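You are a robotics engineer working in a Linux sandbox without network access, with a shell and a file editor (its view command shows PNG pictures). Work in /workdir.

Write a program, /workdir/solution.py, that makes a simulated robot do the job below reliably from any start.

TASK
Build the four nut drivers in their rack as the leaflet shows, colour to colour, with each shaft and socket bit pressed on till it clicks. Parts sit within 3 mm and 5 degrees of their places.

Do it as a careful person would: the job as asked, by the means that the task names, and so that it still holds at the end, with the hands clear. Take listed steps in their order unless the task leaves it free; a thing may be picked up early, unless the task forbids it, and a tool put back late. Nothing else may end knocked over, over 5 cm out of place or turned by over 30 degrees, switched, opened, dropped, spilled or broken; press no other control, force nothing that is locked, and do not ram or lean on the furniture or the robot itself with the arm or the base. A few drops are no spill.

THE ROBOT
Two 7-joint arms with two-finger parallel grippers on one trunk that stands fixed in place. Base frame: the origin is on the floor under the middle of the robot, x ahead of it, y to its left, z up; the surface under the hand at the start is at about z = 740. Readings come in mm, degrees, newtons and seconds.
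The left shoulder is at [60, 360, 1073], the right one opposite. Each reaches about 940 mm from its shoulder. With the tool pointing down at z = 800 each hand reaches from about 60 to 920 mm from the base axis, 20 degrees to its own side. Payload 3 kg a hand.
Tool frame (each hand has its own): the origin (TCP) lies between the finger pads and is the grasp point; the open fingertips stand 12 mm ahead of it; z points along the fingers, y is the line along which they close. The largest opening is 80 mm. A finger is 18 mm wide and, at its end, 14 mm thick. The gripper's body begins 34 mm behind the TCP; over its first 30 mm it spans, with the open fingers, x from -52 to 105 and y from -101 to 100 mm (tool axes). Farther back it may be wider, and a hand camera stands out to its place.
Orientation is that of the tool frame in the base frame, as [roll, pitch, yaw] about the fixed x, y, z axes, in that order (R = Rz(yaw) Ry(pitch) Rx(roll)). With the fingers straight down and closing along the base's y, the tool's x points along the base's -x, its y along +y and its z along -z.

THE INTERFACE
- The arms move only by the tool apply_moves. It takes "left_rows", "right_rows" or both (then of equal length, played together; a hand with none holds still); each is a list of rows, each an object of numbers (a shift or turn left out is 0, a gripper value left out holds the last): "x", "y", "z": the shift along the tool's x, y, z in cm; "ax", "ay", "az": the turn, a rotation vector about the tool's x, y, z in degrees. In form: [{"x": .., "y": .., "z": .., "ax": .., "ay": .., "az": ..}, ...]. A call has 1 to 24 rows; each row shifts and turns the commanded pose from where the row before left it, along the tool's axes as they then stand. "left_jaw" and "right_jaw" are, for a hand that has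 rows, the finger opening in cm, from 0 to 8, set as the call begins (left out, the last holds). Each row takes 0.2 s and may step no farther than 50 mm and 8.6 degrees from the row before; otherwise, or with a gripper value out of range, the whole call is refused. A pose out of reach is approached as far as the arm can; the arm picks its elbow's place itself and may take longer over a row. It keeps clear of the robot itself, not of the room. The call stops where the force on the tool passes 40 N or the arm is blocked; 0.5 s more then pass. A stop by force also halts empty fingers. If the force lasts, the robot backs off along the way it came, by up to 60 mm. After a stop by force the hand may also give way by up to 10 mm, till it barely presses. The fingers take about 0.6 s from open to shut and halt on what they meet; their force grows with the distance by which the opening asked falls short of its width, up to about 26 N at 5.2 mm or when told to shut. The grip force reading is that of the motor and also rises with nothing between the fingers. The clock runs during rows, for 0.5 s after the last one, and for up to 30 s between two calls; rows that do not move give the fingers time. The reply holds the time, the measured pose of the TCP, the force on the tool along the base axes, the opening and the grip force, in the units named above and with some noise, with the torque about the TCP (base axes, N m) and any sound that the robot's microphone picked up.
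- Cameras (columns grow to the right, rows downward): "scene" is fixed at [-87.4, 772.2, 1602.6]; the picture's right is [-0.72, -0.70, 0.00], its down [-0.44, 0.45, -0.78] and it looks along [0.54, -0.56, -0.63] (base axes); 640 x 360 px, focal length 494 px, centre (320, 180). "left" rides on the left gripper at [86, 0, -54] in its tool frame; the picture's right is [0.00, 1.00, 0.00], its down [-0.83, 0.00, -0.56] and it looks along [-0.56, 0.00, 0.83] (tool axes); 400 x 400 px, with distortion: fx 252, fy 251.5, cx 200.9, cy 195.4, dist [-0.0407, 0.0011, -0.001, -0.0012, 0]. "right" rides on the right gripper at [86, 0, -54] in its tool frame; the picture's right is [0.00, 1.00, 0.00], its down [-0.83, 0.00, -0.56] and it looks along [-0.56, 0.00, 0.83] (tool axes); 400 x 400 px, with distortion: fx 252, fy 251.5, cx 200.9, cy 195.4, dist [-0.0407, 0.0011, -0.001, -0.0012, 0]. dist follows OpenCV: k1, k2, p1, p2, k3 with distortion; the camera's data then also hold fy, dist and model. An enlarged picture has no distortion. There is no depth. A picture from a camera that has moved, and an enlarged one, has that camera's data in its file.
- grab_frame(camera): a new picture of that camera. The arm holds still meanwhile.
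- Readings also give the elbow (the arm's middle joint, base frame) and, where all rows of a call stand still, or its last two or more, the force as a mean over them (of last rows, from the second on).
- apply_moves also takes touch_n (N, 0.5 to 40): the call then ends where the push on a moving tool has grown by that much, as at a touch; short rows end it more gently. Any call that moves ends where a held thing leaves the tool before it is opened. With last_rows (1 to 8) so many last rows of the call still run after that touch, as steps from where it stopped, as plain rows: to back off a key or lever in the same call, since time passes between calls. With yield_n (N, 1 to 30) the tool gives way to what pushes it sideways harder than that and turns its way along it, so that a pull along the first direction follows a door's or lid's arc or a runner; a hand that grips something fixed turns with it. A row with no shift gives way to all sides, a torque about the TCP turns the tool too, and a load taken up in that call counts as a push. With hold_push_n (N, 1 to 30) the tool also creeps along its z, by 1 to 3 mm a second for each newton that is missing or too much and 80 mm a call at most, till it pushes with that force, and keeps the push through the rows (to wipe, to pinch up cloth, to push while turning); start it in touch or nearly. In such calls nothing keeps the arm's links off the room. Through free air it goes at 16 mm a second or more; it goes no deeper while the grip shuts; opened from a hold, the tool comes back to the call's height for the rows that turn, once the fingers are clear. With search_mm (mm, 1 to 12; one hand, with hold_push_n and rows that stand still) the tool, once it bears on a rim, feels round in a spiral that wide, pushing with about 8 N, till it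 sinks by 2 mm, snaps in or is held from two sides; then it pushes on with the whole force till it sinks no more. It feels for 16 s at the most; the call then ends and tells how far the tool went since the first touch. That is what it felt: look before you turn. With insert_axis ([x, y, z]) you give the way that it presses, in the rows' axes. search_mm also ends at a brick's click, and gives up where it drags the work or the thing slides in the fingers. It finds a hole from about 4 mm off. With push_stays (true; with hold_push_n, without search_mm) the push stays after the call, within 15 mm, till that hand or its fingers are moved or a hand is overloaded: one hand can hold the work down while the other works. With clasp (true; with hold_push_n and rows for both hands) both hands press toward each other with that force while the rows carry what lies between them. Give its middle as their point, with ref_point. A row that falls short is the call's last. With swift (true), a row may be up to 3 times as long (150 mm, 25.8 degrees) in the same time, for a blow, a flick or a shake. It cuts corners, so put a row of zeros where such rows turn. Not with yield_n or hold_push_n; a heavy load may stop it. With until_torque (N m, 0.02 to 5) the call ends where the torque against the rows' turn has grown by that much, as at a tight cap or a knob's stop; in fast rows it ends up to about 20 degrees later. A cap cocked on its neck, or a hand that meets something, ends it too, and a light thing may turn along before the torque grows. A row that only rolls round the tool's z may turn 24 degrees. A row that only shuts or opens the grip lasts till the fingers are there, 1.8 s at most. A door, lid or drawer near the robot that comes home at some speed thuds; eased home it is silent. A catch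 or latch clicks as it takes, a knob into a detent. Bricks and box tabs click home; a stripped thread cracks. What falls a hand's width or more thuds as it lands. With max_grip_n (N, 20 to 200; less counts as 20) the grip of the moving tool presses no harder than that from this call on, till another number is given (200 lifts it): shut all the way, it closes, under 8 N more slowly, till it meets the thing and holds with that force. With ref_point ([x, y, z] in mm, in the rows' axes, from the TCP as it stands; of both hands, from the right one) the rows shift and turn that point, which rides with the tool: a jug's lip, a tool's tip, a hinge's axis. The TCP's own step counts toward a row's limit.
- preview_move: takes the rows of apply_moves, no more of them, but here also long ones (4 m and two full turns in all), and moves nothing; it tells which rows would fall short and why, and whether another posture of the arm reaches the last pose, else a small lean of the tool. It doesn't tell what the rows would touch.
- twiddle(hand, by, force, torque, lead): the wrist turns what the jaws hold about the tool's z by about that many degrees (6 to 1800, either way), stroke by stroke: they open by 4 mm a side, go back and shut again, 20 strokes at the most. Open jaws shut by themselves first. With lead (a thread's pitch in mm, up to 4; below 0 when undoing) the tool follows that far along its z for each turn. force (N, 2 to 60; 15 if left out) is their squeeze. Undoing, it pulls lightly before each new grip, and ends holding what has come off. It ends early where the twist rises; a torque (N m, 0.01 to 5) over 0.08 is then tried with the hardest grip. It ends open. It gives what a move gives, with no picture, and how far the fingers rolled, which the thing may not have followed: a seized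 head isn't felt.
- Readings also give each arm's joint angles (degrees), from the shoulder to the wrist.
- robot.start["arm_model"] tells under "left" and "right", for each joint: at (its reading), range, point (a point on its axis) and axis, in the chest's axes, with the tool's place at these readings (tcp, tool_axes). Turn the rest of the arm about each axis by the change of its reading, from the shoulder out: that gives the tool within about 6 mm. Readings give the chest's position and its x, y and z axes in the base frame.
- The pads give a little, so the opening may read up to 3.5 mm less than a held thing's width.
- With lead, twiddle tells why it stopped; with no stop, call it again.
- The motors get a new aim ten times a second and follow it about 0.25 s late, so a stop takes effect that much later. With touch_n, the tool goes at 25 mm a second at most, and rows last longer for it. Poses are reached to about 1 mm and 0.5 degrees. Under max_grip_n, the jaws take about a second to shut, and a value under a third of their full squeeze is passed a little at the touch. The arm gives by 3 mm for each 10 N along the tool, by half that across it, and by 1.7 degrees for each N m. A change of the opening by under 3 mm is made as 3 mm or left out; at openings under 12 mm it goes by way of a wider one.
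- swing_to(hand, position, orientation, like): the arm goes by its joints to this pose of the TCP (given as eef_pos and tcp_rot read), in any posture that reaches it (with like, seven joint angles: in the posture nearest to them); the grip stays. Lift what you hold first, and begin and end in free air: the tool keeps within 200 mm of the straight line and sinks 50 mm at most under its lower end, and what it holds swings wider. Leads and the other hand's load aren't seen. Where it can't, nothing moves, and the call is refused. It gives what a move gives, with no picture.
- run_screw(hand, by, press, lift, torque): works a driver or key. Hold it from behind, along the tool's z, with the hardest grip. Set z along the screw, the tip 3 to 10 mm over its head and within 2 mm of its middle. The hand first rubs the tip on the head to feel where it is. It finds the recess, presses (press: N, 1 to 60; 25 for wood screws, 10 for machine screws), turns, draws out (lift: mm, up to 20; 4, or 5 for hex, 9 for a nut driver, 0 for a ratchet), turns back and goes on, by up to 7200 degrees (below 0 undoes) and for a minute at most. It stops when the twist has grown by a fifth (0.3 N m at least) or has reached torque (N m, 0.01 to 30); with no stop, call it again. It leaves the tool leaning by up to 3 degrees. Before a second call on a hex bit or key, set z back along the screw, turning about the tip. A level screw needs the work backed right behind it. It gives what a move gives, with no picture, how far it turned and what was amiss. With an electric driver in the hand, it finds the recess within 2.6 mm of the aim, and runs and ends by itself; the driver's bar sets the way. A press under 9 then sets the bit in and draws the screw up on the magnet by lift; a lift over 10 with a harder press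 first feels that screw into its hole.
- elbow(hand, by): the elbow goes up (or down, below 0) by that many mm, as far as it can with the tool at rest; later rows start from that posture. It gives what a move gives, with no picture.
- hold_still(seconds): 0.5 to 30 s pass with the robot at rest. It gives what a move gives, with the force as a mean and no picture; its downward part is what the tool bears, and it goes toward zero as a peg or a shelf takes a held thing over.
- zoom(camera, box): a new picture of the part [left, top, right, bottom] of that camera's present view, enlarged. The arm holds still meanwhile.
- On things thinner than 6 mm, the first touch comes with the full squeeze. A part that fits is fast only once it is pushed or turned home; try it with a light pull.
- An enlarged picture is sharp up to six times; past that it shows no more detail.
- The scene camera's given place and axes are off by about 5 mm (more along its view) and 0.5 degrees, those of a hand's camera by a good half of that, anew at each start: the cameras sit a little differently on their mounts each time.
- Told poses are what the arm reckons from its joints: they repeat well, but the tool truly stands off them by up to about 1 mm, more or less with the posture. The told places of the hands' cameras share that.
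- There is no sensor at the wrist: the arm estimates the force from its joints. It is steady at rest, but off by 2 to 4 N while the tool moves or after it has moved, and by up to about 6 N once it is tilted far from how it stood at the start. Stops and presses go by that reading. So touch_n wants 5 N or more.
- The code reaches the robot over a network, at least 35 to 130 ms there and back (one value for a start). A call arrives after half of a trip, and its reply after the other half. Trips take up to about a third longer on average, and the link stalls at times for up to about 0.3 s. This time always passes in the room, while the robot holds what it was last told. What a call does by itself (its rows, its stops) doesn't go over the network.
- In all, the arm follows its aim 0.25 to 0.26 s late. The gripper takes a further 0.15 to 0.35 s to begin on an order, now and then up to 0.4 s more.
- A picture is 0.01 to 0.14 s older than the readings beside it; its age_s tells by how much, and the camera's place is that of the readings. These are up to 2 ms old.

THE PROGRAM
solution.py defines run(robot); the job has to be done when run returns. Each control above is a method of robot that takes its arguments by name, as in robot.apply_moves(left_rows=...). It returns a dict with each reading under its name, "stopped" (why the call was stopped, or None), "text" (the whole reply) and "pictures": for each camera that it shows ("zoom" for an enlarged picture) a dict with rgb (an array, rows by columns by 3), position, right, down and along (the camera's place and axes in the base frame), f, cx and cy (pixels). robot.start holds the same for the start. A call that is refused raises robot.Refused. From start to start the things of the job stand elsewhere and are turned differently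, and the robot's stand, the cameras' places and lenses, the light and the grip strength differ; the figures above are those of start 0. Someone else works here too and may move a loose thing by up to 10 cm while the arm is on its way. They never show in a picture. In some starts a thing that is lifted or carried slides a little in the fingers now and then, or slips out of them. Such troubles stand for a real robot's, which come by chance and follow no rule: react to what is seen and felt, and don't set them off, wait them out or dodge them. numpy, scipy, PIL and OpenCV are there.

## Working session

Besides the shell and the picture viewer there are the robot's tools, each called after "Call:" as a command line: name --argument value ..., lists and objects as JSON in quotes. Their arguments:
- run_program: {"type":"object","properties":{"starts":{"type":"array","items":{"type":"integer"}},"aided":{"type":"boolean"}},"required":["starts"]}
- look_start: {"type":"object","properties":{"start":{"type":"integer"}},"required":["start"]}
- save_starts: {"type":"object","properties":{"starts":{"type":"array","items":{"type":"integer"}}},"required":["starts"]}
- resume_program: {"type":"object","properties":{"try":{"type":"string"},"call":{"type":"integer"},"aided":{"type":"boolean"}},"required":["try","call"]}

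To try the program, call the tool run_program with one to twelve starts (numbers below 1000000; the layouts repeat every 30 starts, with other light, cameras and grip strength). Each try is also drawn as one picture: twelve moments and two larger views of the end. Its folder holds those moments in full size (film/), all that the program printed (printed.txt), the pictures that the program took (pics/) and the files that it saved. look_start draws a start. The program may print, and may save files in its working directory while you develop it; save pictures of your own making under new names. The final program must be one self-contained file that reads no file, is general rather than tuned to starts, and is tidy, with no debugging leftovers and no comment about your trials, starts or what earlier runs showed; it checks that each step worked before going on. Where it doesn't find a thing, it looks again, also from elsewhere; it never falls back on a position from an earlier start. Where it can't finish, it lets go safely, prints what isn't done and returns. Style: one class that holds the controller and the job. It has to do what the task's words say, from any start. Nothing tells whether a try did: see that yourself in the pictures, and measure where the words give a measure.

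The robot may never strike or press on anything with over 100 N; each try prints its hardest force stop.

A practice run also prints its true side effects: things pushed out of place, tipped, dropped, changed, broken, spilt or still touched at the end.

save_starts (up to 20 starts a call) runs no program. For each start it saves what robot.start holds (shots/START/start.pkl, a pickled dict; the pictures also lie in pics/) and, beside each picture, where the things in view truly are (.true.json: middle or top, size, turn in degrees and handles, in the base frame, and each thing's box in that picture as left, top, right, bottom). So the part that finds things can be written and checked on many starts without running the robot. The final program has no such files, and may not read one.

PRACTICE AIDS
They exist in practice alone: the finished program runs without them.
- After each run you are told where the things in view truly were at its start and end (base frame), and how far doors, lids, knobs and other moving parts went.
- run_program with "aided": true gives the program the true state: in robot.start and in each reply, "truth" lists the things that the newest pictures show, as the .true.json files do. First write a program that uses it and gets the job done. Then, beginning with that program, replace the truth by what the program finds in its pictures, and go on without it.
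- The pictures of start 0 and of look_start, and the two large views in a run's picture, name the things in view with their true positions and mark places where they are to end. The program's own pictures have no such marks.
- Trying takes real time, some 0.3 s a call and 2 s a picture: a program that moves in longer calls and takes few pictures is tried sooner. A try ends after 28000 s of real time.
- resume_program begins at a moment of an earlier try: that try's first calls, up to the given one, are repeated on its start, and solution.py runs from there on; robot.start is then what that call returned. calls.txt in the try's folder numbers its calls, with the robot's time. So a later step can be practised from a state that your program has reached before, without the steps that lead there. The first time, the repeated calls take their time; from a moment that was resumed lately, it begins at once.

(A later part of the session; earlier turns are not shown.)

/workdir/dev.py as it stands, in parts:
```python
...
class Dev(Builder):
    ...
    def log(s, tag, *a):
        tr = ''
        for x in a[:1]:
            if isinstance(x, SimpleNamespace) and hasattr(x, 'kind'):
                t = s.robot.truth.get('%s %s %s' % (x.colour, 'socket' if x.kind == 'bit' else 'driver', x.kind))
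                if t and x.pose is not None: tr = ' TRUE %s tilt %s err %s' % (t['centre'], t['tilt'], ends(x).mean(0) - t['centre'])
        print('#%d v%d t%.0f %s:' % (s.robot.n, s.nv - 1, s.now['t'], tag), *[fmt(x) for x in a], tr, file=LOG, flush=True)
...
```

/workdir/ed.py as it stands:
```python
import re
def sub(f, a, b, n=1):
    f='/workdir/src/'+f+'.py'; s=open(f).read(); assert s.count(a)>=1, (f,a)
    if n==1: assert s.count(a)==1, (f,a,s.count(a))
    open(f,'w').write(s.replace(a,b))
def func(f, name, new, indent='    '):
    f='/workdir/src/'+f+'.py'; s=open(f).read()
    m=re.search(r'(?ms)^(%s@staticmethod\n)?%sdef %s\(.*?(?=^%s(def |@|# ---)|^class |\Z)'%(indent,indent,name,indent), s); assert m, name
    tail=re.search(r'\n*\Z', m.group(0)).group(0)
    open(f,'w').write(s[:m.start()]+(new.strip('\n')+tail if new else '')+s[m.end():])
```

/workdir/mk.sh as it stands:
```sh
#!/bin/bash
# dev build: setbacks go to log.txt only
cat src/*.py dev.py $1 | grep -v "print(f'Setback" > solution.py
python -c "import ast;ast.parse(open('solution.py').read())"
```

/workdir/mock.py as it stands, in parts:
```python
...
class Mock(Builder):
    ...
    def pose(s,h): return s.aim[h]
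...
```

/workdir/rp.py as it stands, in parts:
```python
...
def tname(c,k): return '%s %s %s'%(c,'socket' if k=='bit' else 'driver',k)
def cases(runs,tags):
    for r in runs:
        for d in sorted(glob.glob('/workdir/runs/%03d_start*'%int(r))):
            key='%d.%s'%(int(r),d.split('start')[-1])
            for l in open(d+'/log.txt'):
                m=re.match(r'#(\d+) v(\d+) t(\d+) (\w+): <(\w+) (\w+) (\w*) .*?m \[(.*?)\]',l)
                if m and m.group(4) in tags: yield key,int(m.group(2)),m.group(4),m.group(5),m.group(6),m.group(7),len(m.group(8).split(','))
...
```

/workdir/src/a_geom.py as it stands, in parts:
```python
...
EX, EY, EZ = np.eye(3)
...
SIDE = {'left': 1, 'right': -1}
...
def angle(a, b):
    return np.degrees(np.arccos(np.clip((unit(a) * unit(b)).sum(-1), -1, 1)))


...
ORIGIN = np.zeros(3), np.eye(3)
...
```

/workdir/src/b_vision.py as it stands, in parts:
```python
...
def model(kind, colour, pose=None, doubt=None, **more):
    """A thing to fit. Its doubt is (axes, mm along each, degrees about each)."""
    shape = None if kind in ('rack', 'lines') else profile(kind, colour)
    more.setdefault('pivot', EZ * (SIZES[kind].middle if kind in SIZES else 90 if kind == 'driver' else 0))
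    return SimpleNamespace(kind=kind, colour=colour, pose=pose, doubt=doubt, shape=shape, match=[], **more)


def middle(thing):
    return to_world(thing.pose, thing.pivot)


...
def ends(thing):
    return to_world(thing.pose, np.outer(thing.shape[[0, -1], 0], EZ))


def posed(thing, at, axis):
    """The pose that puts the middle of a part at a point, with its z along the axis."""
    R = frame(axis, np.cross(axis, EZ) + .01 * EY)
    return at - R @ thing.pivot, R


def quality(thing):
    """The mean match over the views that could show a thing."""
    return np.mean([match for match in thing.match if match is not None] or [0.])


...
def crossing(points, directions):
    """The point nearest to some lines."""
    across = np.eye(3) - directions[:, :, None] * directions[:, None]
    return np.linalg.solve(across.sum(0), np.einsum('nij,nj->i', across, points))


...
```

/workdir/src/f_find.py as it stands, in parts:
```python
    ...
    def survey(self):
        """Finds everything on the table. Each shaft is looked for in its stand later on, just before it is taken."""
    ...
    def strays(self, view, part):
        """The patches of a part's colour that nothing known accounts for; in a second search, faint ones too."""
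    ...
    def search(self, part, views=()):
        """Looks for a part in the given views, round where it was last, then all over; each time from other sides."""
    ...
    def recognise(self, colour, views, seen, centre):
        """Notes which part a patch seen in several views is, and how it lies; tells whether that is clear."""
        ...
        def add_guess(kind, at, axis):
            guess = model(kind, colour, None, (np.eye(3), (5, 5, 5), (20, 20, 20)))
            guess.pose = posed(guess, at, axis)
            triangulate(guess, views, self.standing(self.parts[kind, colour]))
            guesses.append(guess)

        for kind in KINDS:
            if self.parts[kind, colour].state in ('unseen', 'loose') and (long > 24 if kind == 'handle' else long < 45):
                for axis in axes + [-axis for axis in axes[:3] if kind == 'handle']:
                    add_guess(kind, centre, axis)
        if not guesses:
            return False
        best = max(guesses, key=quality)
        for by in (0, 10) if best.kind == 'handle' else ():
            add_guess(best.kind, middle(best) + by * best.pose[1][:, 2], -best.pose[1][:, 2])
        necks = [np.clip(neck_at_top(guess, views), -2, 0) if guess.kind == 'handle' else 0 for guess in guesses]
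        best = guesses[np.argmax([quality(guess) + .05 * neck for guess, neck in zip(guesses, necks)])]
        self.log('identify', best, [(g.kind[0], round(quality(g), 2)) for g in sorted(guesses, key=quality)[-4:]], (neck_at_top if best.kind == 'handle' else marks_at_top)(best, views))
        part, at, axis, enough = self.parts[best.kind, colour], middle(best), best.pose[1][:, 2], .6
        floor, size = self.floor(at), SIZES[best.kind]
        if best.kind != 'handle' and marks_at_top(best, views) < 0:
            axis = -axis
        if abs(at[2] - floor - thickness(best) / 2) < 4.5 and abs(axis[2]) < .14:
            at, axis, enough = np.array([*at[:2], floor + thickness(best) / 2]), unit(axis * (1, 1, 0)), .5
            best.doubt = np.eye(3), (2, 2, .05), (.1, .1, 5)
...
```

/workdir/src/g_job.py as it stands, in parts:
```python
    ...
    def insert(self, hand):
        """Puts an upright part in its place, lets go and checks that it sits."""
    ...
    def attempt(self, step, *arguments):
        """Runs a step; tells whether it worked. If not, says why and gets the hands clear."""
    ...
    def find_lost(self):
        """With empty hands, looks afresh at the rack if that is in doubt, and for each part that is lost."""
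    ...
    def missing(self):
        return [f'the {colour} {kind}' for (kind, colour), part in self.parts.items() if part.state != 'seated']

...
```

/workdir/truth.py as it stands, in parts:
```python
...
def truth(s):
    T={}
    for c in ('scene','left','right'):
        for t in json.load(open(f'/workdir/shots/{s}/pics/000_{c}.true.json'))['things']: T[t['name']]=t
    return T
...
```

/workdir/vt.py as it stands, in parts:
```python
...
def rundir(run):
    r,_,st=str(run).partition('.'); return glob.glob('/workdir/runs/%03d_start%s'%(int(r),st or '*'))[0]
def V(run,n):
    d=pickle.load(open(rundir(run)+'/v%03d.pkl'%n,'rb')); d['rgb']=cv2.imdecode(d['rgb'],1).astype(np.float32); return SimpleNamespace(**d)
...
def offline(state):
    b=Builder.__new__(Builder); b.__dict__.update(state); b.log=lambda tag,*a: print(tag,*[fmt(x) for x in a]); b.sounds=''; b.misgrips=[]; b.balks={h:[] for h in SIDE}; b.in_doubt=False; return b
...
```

```bash
cd /workdir; export OMP_NUM_THREADS=1; cat > /tmp/d.py <<'E'
import sys; sys.path.insert(0,'/workdir'); A=sys.argv[1:]; sys.argv=['vt.py']
from rp import *
for key,n,tag,colour,kind,state,nv in cases(A[0].split(','),['identify']):
    if kind!='handle': continue
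    line=[l for l in open(rundir(key)+'/log.txt') if re.match(r'#\d+ v%d t\d+ (found|unclear)'%n,l)]
    views=[V(key,k) for k in range(n-nv+1,n+1)]; t=views[-1].truth.get(tname(colour,'handle'))
    if not t or not line: continue
    m=re.search(r'(found|unclear): <\w+ \w+ \w* \[(.*?)\] ax \[(.*?)\]',line[0]); old=np.array(m[2].split(),float),np.array(m[3].split(),float)
    if np.linalg.norm(old[0]-t['centre'])>25: continue
    out=[]
    for lift in (-12,0,18):
        b=offline(V(key,n).world); rec=[]; b.log=lambda t,*a: rec.append((t,copy.deepcopy(a)))
        for (k,c),p in b.parts.items():
            q=model(k,c); p.shape=q.shape; p.pivot=q.pivot
            for f,val in dict(home=False,searches=0,refusals=0,missed_at=ORIGIN[0]).items(): p.__dict__.setdefault(f,val)
        part=b.parts['handle',colour]; seen=[]
        for v in views:
            f=b.strays(v,part)
            if f: seen.append(min(f,key=lambda o:np.linalg.norm(np.cross(t['centre']-o.eye,o.sight))-5*np.log(o.size.prod())))
        if len(seen)<len(views): out.append('noblob'); continue
        centre=crossing(np.array([x.eye for x in seen]),np.array([x.sight for x in seen]))+lift*old[1]
        ok=b.recognise(colour,views,seen,centre)
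        if not rec: out.append('none'); continue
        g=rec[-1][1][0]
        out.append('%s %s q%.2f d%.0f e%.0f tilt%.0f'%(ok,g.kind[0],quality(g),g.pose[1][:,2]@old[1],np.linalg.norm(ends(g).mean(0)-t['centre']),angle(g.pose[1][:,2],EZ)))
    print(key,n,colour,m[1],'true tilt',t['tilt'],'|',' | '.join(out),flush=True)
E
(timeout 560 python /tmp/d.py 35,31,30 > /tmp/b1.txt 2>&1 &); timeout 560 python /tmp/d.py 29,28 > /tmp/b2.txt 2>&1; sleep 5; cat /tmp/b1.txt /tmp/b2.txt
```

```text
35.161 56 red found true tilt 0 | True h q0.68 d-1 e1 tilt0 | True h q0.69 d-1 e1 tilt0 | True h q0.53 d-1 e2 tilt0
29.60 41 red found true tilt 90 | True h q0.51 d-1 e17 tilt90 | True h q0.83 d1 e1 tilt90 | True h q0.56 d1 e10 tilt90
29.70 27 yellow found true tilt 90 | True h q0.54 d-1 e20 tilt90 | True h q0.87 d1 e0 tilt90 | True h q0.66 d1 e11 tilt91
29.70 52 yellow unclear true tilt 129 | False h q0.33 d1 e5 tilt18 | False h q0.45 d1 e27 tilt17 | False h q0.52 d1 e21 tilt22
29.70 53 yellow found true tilt 129 | True h q0.82 d1 e1 tilt129 | True h q0.82 d1 e1 tilt129 | True h q0.82 d1 e1 tilt129
29.70 57 yellow found true tilt 90 | True h q0.86 d1 e1 tilt90 | True h q0.86 d1 e1 tilt90 | False h q0.71 d1 e14 tilt90
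29.70 61 yellow found true tilt 90 | True h q0.78 d1 e1 tilt90 | True h q0.76 d1 e1 tilt90 | True h q0.62 d1 e12 tilt91
29.76 37 yellow found true tilt 90 | False h q0.60 d-1 e20 tilt101 | True h q0.74 d1 e1 tilt90 | True h q0.74 d1 e1 tilt90
29.76 41 yellow found true tilt 90 | True h q0.70 d1 e1 tilt90 | True h q0.70 d1 e1 tilt90 | True h q0.70 d1 e1 tilt90
29.76 45 yellow found true tilt 90 | True h q0.74 d1 e1 tilt90 | True h q0.74 d1 e1 tilt90 | True h q0.74 d1 e1 tilt90
29.76 49 yellow found true tilt 90 | True h q0.52 d-1 e19 tilt90 | True h q0.87 d1 e0 tilt90 | True h q0.60 d1 e4 tilt90
29.76 66 yellow found true tilt 0 | True h q0.79 d1 e2 tilt0 | True h q0.79 d1 e2 tilt0 | True h q0.79 d1 e2 tilt0
29.76 76 yellow found true tilt 90 | True h q0.77 d1 e1 tilt90 | True h q0.77 d1 e1 tilt90 | True h q0.77 d1 e1 tilt90
29.76 94 green found true tilt 90 | True h q0.85 d1 e1 tilt90 | True h q0.85 d1 e1 tilt90 | True h q0.67 d1 e10 tilt91
29.76 116 red found true tilt 90 | True h q0.78 d1 e2 tilt90 | True h q0.78 d1 e2 tilt90 | True h q0.71 d1 e14 tilt91
29.76 127 blue found true tilt 90 | True h q0.54 d-1 e11 tilt90 | True h q0.84 d1 e2 tilt90 | True h q0.60 d1 e9 tilt90
29.77 31 yellow found true tilt 90 | True h q0.58 d-1 e8 tilt90 | True h q0.87 d1 e1 tilt90 | True h q0.87 d1 e1 tilt90
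29.77 38 yellow found true tilt 90 | False h q0.48 d-1 e18 tilt90 | True h q0.79 d1 e1 tilt90 | True h q0.61 d1 e4 tilt90
29.77 42 yellow found true tilt 89 | True h q0.52 d-1 e18 tilt90 | True h q0.87 d1 e1 tilt90 | True h q0.67 d1 e13 tilt90
29.77 46 yellow found true tilt 90 | True h q0.58 d-1 e9 tilt90 | True h q0.82 d1 e1 tilt90 | True h q0.66 d1 e5 tilt89
29.77 49 yellow found true tilt 90 | True h q0.78 d1 e1 tilt90 | True h q0.78 d1 e1 tilt90 | True h q0.78 d1 e1 tilt90
29.77 52 yellow found true tilt 90 | True h q0.80 d1 e1 tilt90 | True h q0.80 d1 e1 tilt90 | True h q0.80 d1 e1 tilt90
29.77 55 yellow found true tilt 90 | True h q0.80 d1 e1 tilt90 | True h q0.80 d1 e1 tilt90 | True h q0.80 d1 e1 tilt90
29.77 117 red found true tilt 90 | False h q0.44 d-1 e17 tilt90 | True h q0.79 d1 e2 tilt90 | True h q0.77 d1 e2 tilt90
29.77 121 red found true tilt 90 | False h q0.49 d-1 e18 tilt90 | True h q0.79 d1 e1 tilt90 | True h q0.56 d1 e6 tilt90
29.77 132 yellow found true tilt 90 | True h q0.77 d1 e1 tilt90 | True h q0.77 d1 e1 tilt90 | True h q0.77 d1 e1 tilt90
29.77 135 yellow found true tilt 90 | True h q0.75 d1 e1 tilt90 | True h q0.75 d1 e1 tilt90 | True h q0.75 d1 e1 tilt90
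29.77 138 yellow found true tilt 90 | True h q0.78 d1 e1 tilt90 | True h q0.78 d1 e1 tilt90 | True h q0.78 d1 e1 tilt90
29.77 171 yellow found true tilt 90 | True h q0.84 d1 e1 tilt90 | True h q0.84 d1 e1 tilt90 | True h q0.65 d1 e11 tilt96
29.77 177 yellow found true tilt 90 | True h q0.80 d1 e1 tilt90 | True h q0.80 d1 e1 tilt90 | True h q0.80 d1 e1 tilt90
29.77 183 yellow found true tilt 90 | True h q0.79 d1 e1 tilt90 | True h q0.79 d1 e1 tilt90 | True h q0.79 d1 e1 tilt90
29.77 189 yellow found true tilt 90 | True h q0.80 d1 e1 tilt90 | True h q0.80 d1 e1 tilt90 | True h q0.80 d1 e1 tilt90
29.77 195 yellow found true tilt 90 | True h q0.80 d1 e1 tilt90 | True h q0.80 d1 e1 tilt90 | True h q0.80 d1 e1 tilt90
29.77 201 yellow found true tilt 90 | True h q0.79 d1 e1 tilt90 | True h q0.79 d1 e1 tilt90 | True h q0.79 d1 e1 tilt90
29.77 207 yellow found true tilt 90 | True h q0.79 d1 e1 tilt90 | True h q0.79 d1 e1 tilt90 | True h q0.79 d1 e1 tilt90
29.78 48 blue found true tilt 90 | True h q0.73 d1 e2 tilt90 | True h q0.92 d1 e1 tilt90 | True h q0.92 d1 e1 tilt90
29.80 28 yellow found true tilt 90 | True h q0.54 d1 e4 tilt90 | True h q0.82 d1 e1 tilt90 | True h q0.82 d1 e1 tilt90
29.80 39 green found true tilt 90 | True h q0.84 d1 e1 tilt90 | True h q0.84 d1 e1 tilt90 | True h q0.58 d1 e8 tilt90
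29.80 43 green found true tilt 90 | True h q0.74 d1 e1 tilt90 | True h q0.74 d1 e1 tilt90 | True h q0.74 d1 e1 tilt90
29.80 49 green found true tilt 0 | False h q0.82 d-1 e22 tilt180 | True h q0.91 d1 e1 tilt0 | True h q0.91 d1 e1 tilt0
29.80 65 blue unclear true tilt 83 | False h q0.45 d1 e5 tilt90 | False h q0.45 d1 e5 tilt90 | False h q0.45 d1 e5 tilt90
29.80 66 blue found true tilt 83 | True h q0.54 d1 e6 tilt90 | True h q0.55 d1 e6 tilt90 | True h q0.55 d1 e6 tilt90
29.82 36 yellow found true tilt 97 | True h q0.63 d-1 e11 tilt85 | True h q0.51 d1 e5 tilt90 | True h q0.51 d1 e5 tilt90
29.82 40 yellow found true tilt 90 | True h q0.87 d1 e1 tilt90 | True h q0.87 d1 e1 tilt90 | True h q0.66 d1 e9 tilt91
29.82 44 yellow found true tilt 98 | False h q0.52 d-1 e16 tilt82 | True h q0.91 d1 e2 tilt98 | True h q0.91 d1 e2 tilt98
29.82 66 red found true tilt 90 | True h q0.79 d1 e0 tilt90 | True h q0.79 d1 e0 tilt90 | True h q0.79 d1 e0 tilt90
29.82 84 yellow found true tilt 90 | True h q0.74 d1 e3 tilt90 | True h q0.74 d1 e3 tilt90 | True h q0.74 d1 e3 tilt90
29.82 88 yellow found true tilt 90 | True h q0.58 d-1 e19 tilt90 | True h q0.78 d1 e2 tilt90 | True h q0.78 d1 e2 tilt90
29.82 92 yellow found true tilt 90 | True h q0.52 d-1 e16 tilt90 | True h q0.82 d1 e2 tilt90 | True h q0.82 d1 e2 tilt90
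29.82 107 green found true tilt 90 | False h q0.46 d-1 e17 tilt90 | True h q0.71 d1 e1 tilt90 | True h q0.71 d1 e1 tilt90
29.82 202 green found true tilt 90 | True h q0.74 d1 e1 tilt90 | True h q0.86 d1 e1 tilt90 | True h q0.57 d1 e9 tilt90
29.83 44 red found true tilt 90 | True h q0.75 d1 e1 tilt90 | True h q0.75 d1 e1 tilt90 | True h q0.75 d1 e1 tilt90
29.83 60 blue found true tilt 90 | True h q0.80 d1 e1 tilt90 | True h q0.81 d1 e1 tilt90 | True h q0.80 d1 e1 tilt90
29.86 37 green found true tilt 0 | True h q0.80 d1 e2 tilt0 | True h q0.80 d1 e2 tilt0 | True h q0.72 d1 e31 tilt3
29.86 48 red found true tilt 87 | True h q0.65 d1 e3 tilt90 | True h q0.65 d1 e3 tilt90 | True h q0.51 d1 e10 tilt90
29.86 61 blue found true tilt 90 | True h q0.82 d1 e1 tilt90 | True h q0.86 d1 e1 tilt90 | True h q0.86 d1 e1 tilt90
29.89 27 yellow found true tilt 90 | True h q0.53 d-1 e18 tilt90 | True h q0.86 d1 e2 tilt90 | True h q0.86 d1 e2 tilt90
28.60 44 red found true tilt 90 | True h q0.91 d1 e1 tilt90 | True h q0.91 d1 e1 tilt90 | True h q0.70 d1 e11 tilt91
28.63 37 green found true tilt 93 | True h q0.66 d1 e3 tilt90 | True h q0.63 d1 e3 tilt90 | True h q0.56 d1 e4 tilt90
28.63 48 red found true tilt 90 | True h q0.51 d-1 e17 tilt90 | True h q0.82 d1 e2 tilt90 | True h q0.82 d1 e2 tilt90
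28.63 52 red found true tilt 90 | True h q0.87 d1 e1 tilt90 | True h q0.87 d1 e1 tilt90 | True h q0.87 d1 e1 tilt90
28.66 53 blue found true tilt 98 | True h q0.79 d1 e1 tilt97 | True h q0.79 d1 e1 tilt97 | True h q0.79 d1 e1 tilt97
28.67 27 yellow found true tilt 90 | True h q0.81 d1 e1 tilt90 | True h q0.81 d1 e1 tilt90 | True h q0.81 d1 e1 tilt90
28.67 45 red found true tilt 90 | True h q0.76 d1 e0 tilt90 | True h q0.76 d1 e0 tilt90 | True h q0.54 d1 e6 tilt90
28.67 49 red found true tilt 90 | True h q0.69 d1 e1 tilt90 | True h q0.69 d1 e1 tilt90 | True h q0.65 d1 e12 tilt91
28.70 32 green found true tilt 90 | True h q0.88 d1 e1 tilt90 | True h q0.88 d1 e1 tilt90 | True h q0.71 d1 e13 tilt91
28.70 36 green found true tilt 90 | True h q0.87 d1 e1 tilt90 | True h q0.87 d1 e1 tilt90 | True h q0.70 d1 e12 tilt90
28.70 40 green found true tilt 90 | True h q0.86 d1 e1 tilt90 | True h q0.86 d1 e1 tilt90 | True h q0.68 d1 e10 tilt91
28.74 30 yellow found true tilt 89 | False h q0.50 d1 e3 tilt90 | True h q0.62 d1 e1 tilt90 | True h q0.61 d1 e1 tilt90
28.74 40 yellow found true tilt 90 | True h q0.78 d1 e0 tilt90 | True h q0.78 d1 e0 tilt90 | True h q0.78 d1 e0 tilt90
28.74 58 blue found true tilt 93 | True h q0.73 d1 e2 tilt90 | True h q0.73 d1 e2 tilt90 | True h q0.73 d1 e2 tilt90
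28.74 69 yellow found true tilt 103 | False h q0.54 d-1 e11 tilt77 | True h q0.76 d1 e2 tilt103 | True h q0.76 d1 e2 tilt103
28.74 75 yellow found true tilt 90 | True h q0.61 d-1 e3 tilt89 | True h q0.81 d1 e3 tilt90 | True h q0.81 d1 e3 tilt90
28.75 41 red found true tilt 90 | True h q0.64 d-1 e16 tilt91 | True h q0.83 d1 e2 tilt90 | True h q0.67 d1 e10 tilt90
28.75 52 blue found true tilt 90 | True h q0.85 d1 e0 tilt90 | True h q0.85 d1 e0 tilt90 | True h q0.85 d1 e0 tilt90
28.76 53 blue found true tilt 87 | True h q0.76 d1 e3 tilt90 | True h q0.76 d1 e3 tilt90 | True h q0.64 d1 e10 tilt90
28.77 37 yellow found true tilt 99 | True h q0.79 d-1 e2 tilt98 | True h q0.76 d-1 e2 tilt96 | True h q0.63 d1 e16 tilt90
28.77 41 yellow found true tilt 99 | False h q0.55 d-1 e14 tilt81 | True h q0.83 d1 e2 tilt99 | True h q0.84 d1 e1 tilt100
28.77 52 yellow found true tilt 100 | False h q0.52 d-1 e18 tilt80 | True h q0.85 d1 e3 tilt100 | True h q0.85 d1 e3 tilt100
28.77 56 yellow found true tilt 90 | True h q0.80 d1 e0 tilt90 | True h q0.80 d1 e0 tilt90 | False h q0.59 d1 e10 tilt99
28.77 60 green found true tilt 90 | True h q0.75 d1 e1 tilt90 | True h q0.77 d1 e2 tilt90 | True h q0.54 d1 e7 tilt90
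28.78 53 blue found true tilt 90 | True h q0.92 d1 e1 tilt90 | True h q0.92 d1 e1 tilt90 | True h q0.62 d1 e9 tilt90
28.80 28 yellow found true tilt 94 | True h q0.65 d1 e3 tilt90 | True h q0.64 d1 e3 tilt90 | True h q0.65 d1 e3 tilt90
28.80 47 yellow found true tilt 89 | True h q0.74 d1 e2 tilt90 | True h q0.74 d1 e2 tilt90 | True h q0.74 d1 e2 tilt90
28.80 51 yellow found true tilt 83 | True h q0.77 d1 e1 tilt82 | True h q0.77 d1 e1 tilt82 | True h q0.77 d1 e1 tilt82
28.80 57 yellow found true tilt 101 | False h q0.62 d-1 e19 tilt79 | True h q0.76 d1 e2 tilt100 | True h q0.74 d1 e2 tilt101
28.80 75 blue found true tilt 90 | True h q0.78 d1 e1 tilt90 | True h q0.78 d1 e1 tilt90 | True h q0.77 d1 e0 tilt90
28.80 81 yellow found true tilt 96 | False h q0.57 d-1 e10 tilt84 | True h q0.70 d1 e1 tilt96 | True h q0.71 d1 e1 tilt96
```

```bash
cd /workdir; export OMP_NUM_THREADS=1; cat > /tmp/e.py <<'E'
from ed import *
sub('f_find', '''        best = max(guesses, key=quality)
        for by in (0, 10) if best.kind == 'handle' else ():
            add_guess(best.kind, middle(best) + by * best.pose[1][:, 2], -best.pose[1][:, 2])
''', '''        # A handle fits fairly well even if shifted along itself or turned end for end, so these are tried as well.
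        for best in [max(guesses, key=quality)]:
            for by, way in itertools.product((-20, -10, 0, 10, 20), (1, -1)) if best.kind == 'handle' else ():
                add_guess(best.kind, middle(best) + by * best.pose[1][:, 2], way * best.pose[1][:, 2])
''')
sub('f_find', '''        for best in [max(guesses, key=quality)]:
            for by, way in itertools.product((-20, -10, 0, 10, 20), (1, -1)) if best.kind == 'handle' else ():
                add_guess(best.kind, middle(best) + by * best.pose[1][:, 2], way * best.pose[1][:, 2])
''', '''        best = max(guesses, key=quality)
        if best.kind == 'handle':
            for by, way in itertools.product((-20, -10, 0, 10, 20), (1, -1)):
                add_guess('handle', middle(best) + by * best.pose[1][:, 2], way * best.pose[1][:, 2])
''')
E
PYTHONPATH=. python /tmp/e.py; (timeout 570 python /tmp/d.py 35,28 > /tmp/b1.txt 2>&1 &); timeout 570 python /tmp/d.py 29 > /tmp/b2.txt 2>&1; sleep 5; wc -l /tmp/b1.txt /tmp/b2.txt; cat /tmp/b1.txt /tmp/b2.txt | grep -E "d-1|False|e[4-9] |e[0-9][0-9]"
```

```text
  32 /tmp/b1.txt
  43 /tmp/b2.txt
  75 total
35.161 56 red found true tilt 0 | True h q0.69 d-1 e1 tilt0 | True h q0.69 d-1 e1 tilt0 | True h q0.53 d-1 e2 tilt0
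28.77 37 yellow found true tilt 99 | True h q0.82 d-1 e1 tilt100 | True h q0.78 d-1 e2 tilt98 | True h q0.76 d-1 e2 tilt96
29.70 52 yellow unclear true tilt 129 | False h q0.41 d-1 e14 tilt163 | False h q0.53 d-1 e24 tilt159 | False h q0.52 d1 e21 tilt22
29.80 65 blue unclear true tilt 83 | False h q0.45 d1 e5 tilt90 | False h q0.45 d1 e5 tilt90 | False h q0.45 d1 e5 tilt90
29.80 66 blue found true tilt 83 | True h q0.55 d1 e6 tilt90 | True h q0.55 d1 e6 tilt90 | True h q0.55 d1 e6 tilt90
29.82 36 yellow found true tilt 97 | True h q0.88 d1 e2 tilt98 | True h q0.51 d1 e5 tilt90 | True h q0.51 d1 e5 tilt90
```

```bash
cd /workdir; export OMP_NUM_THREADS=1; cat > x8.py <<'E'
def run(robot):
    d = Dev(robot); d.survey()
    for colour in ('blue', 'yellow', 'green', 'red'):
        part = d.parts['handle', colour]
        part.pose = posed(part, middle(part), -part.pose[1][:, 2])
        for _ in range(5):
            d.find_lost()
            if part.state in ('loose', 'held'): d.attempt(d.build, part)
    d.attempt(d.empty_hands); d.attempt(d.review)
    for hand in SIDE: d.attempt(d.park, hand)
    print(d.missing())
E
./mk.sh x8.py; sed -n 1595,1615p runs/035_start161/calls.txt | cut -c1-160
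```

```text
1595 2131.7 s swing_to
1596 2131.8 s zoom
1597 2133.3 s apply_moves
1598 2137.9 s swing_to
1599 2138.9 s apply_moves
1600 2138.9 s zoom
1601 2142.9 s apply_moves
1602 2148.1 s swing_to
1603 2149.5 s apply_moves
1604 2150.8 s apply_moves
1605 2150.9 s zoom
1606 2151.9 s apply_moves
1607 2152.7 s apply_moves
1608 2153.5 s apply_moves
1609 2154.2 s apply_moves
1610 2155.0 s apply_moves
1611 2157.1 s apply_moves
1612 2158.1 s apply_moves
1613 2159.2 s apply_moves
1614 2160.2 s apply_moves
1615 2161.1 s apply_moves
```

Call:
run_program --starts '[161,14]' --aided true

```text
start 161: the program ran to its end; ended at 561 s after 376 calls; force stops 0; side effects: none; picture: runs/036_start161/film.png
truly, at the start (base frame, mm): red driver handle middle [480.0, -345.0, 762.0], turned -90.0 degrees; yellow driver handle middle [480.0, 140.0, 762.0], turned -90.0 degrees; green driver handle middle [480.0, -280.0, 762.0], turned -90.0 degrees; blue driver handle middle [480.0, 205.0, 762.0], turned -90.0 degrees; red driver shaft middle [370.0, 90.0, 800.0], turned -90.0 degrees; red socket bit middle [567.0, -120.0, 755.0], turned 33.0 degrees; yellow driver shaft middle [370.0, -10.0, 800.0], turned -90.0 degrees; yellow socket bit middle [340.0, 38.0, 756.0], turned -154.0 degrees; green driver shaft middle [370.0, 140.0, 800.0], turned -90.0 degrees; green socket bit middle [362.0, -74.0, 757.0], turned -25.0 degrees; blue driver shaft middle [370.0, 40.0, 800.0], turned -90.0 degrees; blue socket bit middle [404.0, 88.0, 758.0], turned 6.0 degrees; nut driver leaflet middle [726.0, 35.0, 873.0], turned -96.0 degrees; driver rack middle [495.0, -70.0, 772.0], turned -90.0 degrees; driver board middle [450.0, -70.0, 762.0], turned -90.0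 degrees; yellow t-shirt middle [723.0, -520.0, 772.0], its own corners (two of the hem, then the upper outer ends) [[644.0, -525.0, 741.0], [716.0, -516.0, 741.0], [772.0, -619.0, 741.0], [669.0, -444.0, 741.0]], the middle of its top edge [807.0, -543.0, 745.0], 20% lying open
truly, at the end (base frame, mm): red driver handle middle [495.0, 27.0, 808.0], turned -30.0 degrees; yellow driver handle middle [495.0, -39.0, 808.0], turned 30.0 degrees; green driver handle middle [495.0, -101.0, 808.0], turned -38.0 degrees; blue driver handle middle [495.0, -167.0, 808.0], turned -120.0 degrees; red driver shaft middle [370.0, 90.0, 800.0], turned -90.0 degrees; red socket bit middle [568.0, -120.0, 755.0], turned -39.0 degrees; yellow driver shaft middle [370.0, -10.0, 800.0], turned -90.0 degrees; yellow socket bit middle [340.0, 37.0, 756.0], turned -71.0 degrees; green driver shaft middle [370.0, 140.0, 800.0], turned -90.0 degrees; green socket bit middle [364.0, -75.0, 757.0], turned -21.0 degrees; blue driver shaft middle [370.0, 40.0, 800.0], turned -90.0 degrees; blue socket bit middle [404.0, 88.0, 758.0], turned -61.0 degrees; new gear middle [590.0, -800.0, 767.0], turned -90.0 degrees; yellow t-shirt middle [723.0, -520.0, 772.0], its own corners (two of the hem, then the upper outer ends) [[644.0, -525.0, 741.0], [716.0, -516.0, 741.0], [772.0, -619.0, 741.0], [669.0, -444.0, 741.0]], the middle of its top edge [807.0, -543.0, 745.0], 20% lying open
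['the yellow shaft', 'the green shaft', 'the red shaft', 'the blue shaft', 'the yellow bit', 'the green bit', 'the red bit', 'the blue bit']

start 14: the program ran to its end; ended at 570 s after 346 calls; force stops 0; side effects: none; picture: runs/036_start14/film.png
truly, at the start (base frame, mm): red driver handle middle [480.0, -245.0, 762.0], turned -90.0 degrees; yellow driver handle middle [480.0, 240.0, 762.0], turned -90.0 degrees; green driver handle middle [480.0, -180.0, 762.0], turned -90.0 degrees; blue driver handle middle [480.0, 305.0, 762.0], turned -90.0 degrees; red driver shaft middle [370.0, 190.0, 800.0], turned -90.0 degrees; red socket bit middle [293.0, 269.0, 746.0], turned 165.0 degrees; yellow driver shaft middle [370.0, 90.0, 800.0], turned -90.0 degrees; yellow socket bit middle [338.0, -126.0, 756.0], turned 173.0 degrees; green driver shaft middle [370.0, 240.0, 800.0], turned -90.0 degrees; green socket bit middle [499.0, -140.0, 757.0], turned 68.0 degrees; blue driver shaft middle [370.0, 140.0, 800.0], turned -90.0 degrees; blue socket bit middle [350.0, -210.0, 758.0], turned 73.0 degrees; nut driver leaflet middle [737.0, 28.0, 873.0], turned -77.0 degrees; driver rack middle [495.0, 30.0, 772.0], turned -90.0 degrees; driver board middle [450.0, 30.0, 762.0], turned -90.0 degrees
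truly, at the end (base frame, mm): red driver handle middle [495.0, 126.0, 808.0], turned 150.0 degrees; yellow driver handle middle [495.0, 62.0, 808.0], turned -110.0 degrees; green driver handle middle [495.0, -1.0, 808.0], turned 141.0 degrees; blue driver handle middle [495.0, -66.0, 808.0], turned -120.0 degrees; red driver shaft middle [370.0, 190.0, 800.0], turned -90.0 degrees; yellow driver shaft middle [370.0, 90.0, 800.0], turned -90.0 degrees; yellow socket bit middle [338.0, -127.0, 756.0], turned -96.0 degrees; green socket bit middle [499.0, -142.0, 757.0], turned -93.0 degrees; blue driver shaft middle [370.0, 140.0, 800.0], turned -90.0 degrees; blue socket bit middle [352.0, -210.0, 758.0], turned -2.0 degrees; new gear middle [590.0, -700.0, 767.0], turned -90.0 degrees
['the yellow shaft', 'the green shaft', 'the red shaft', 'the blue shaft', 'the yellow bit', 'the green bit', 'the red bit', 'the blue bit']
```

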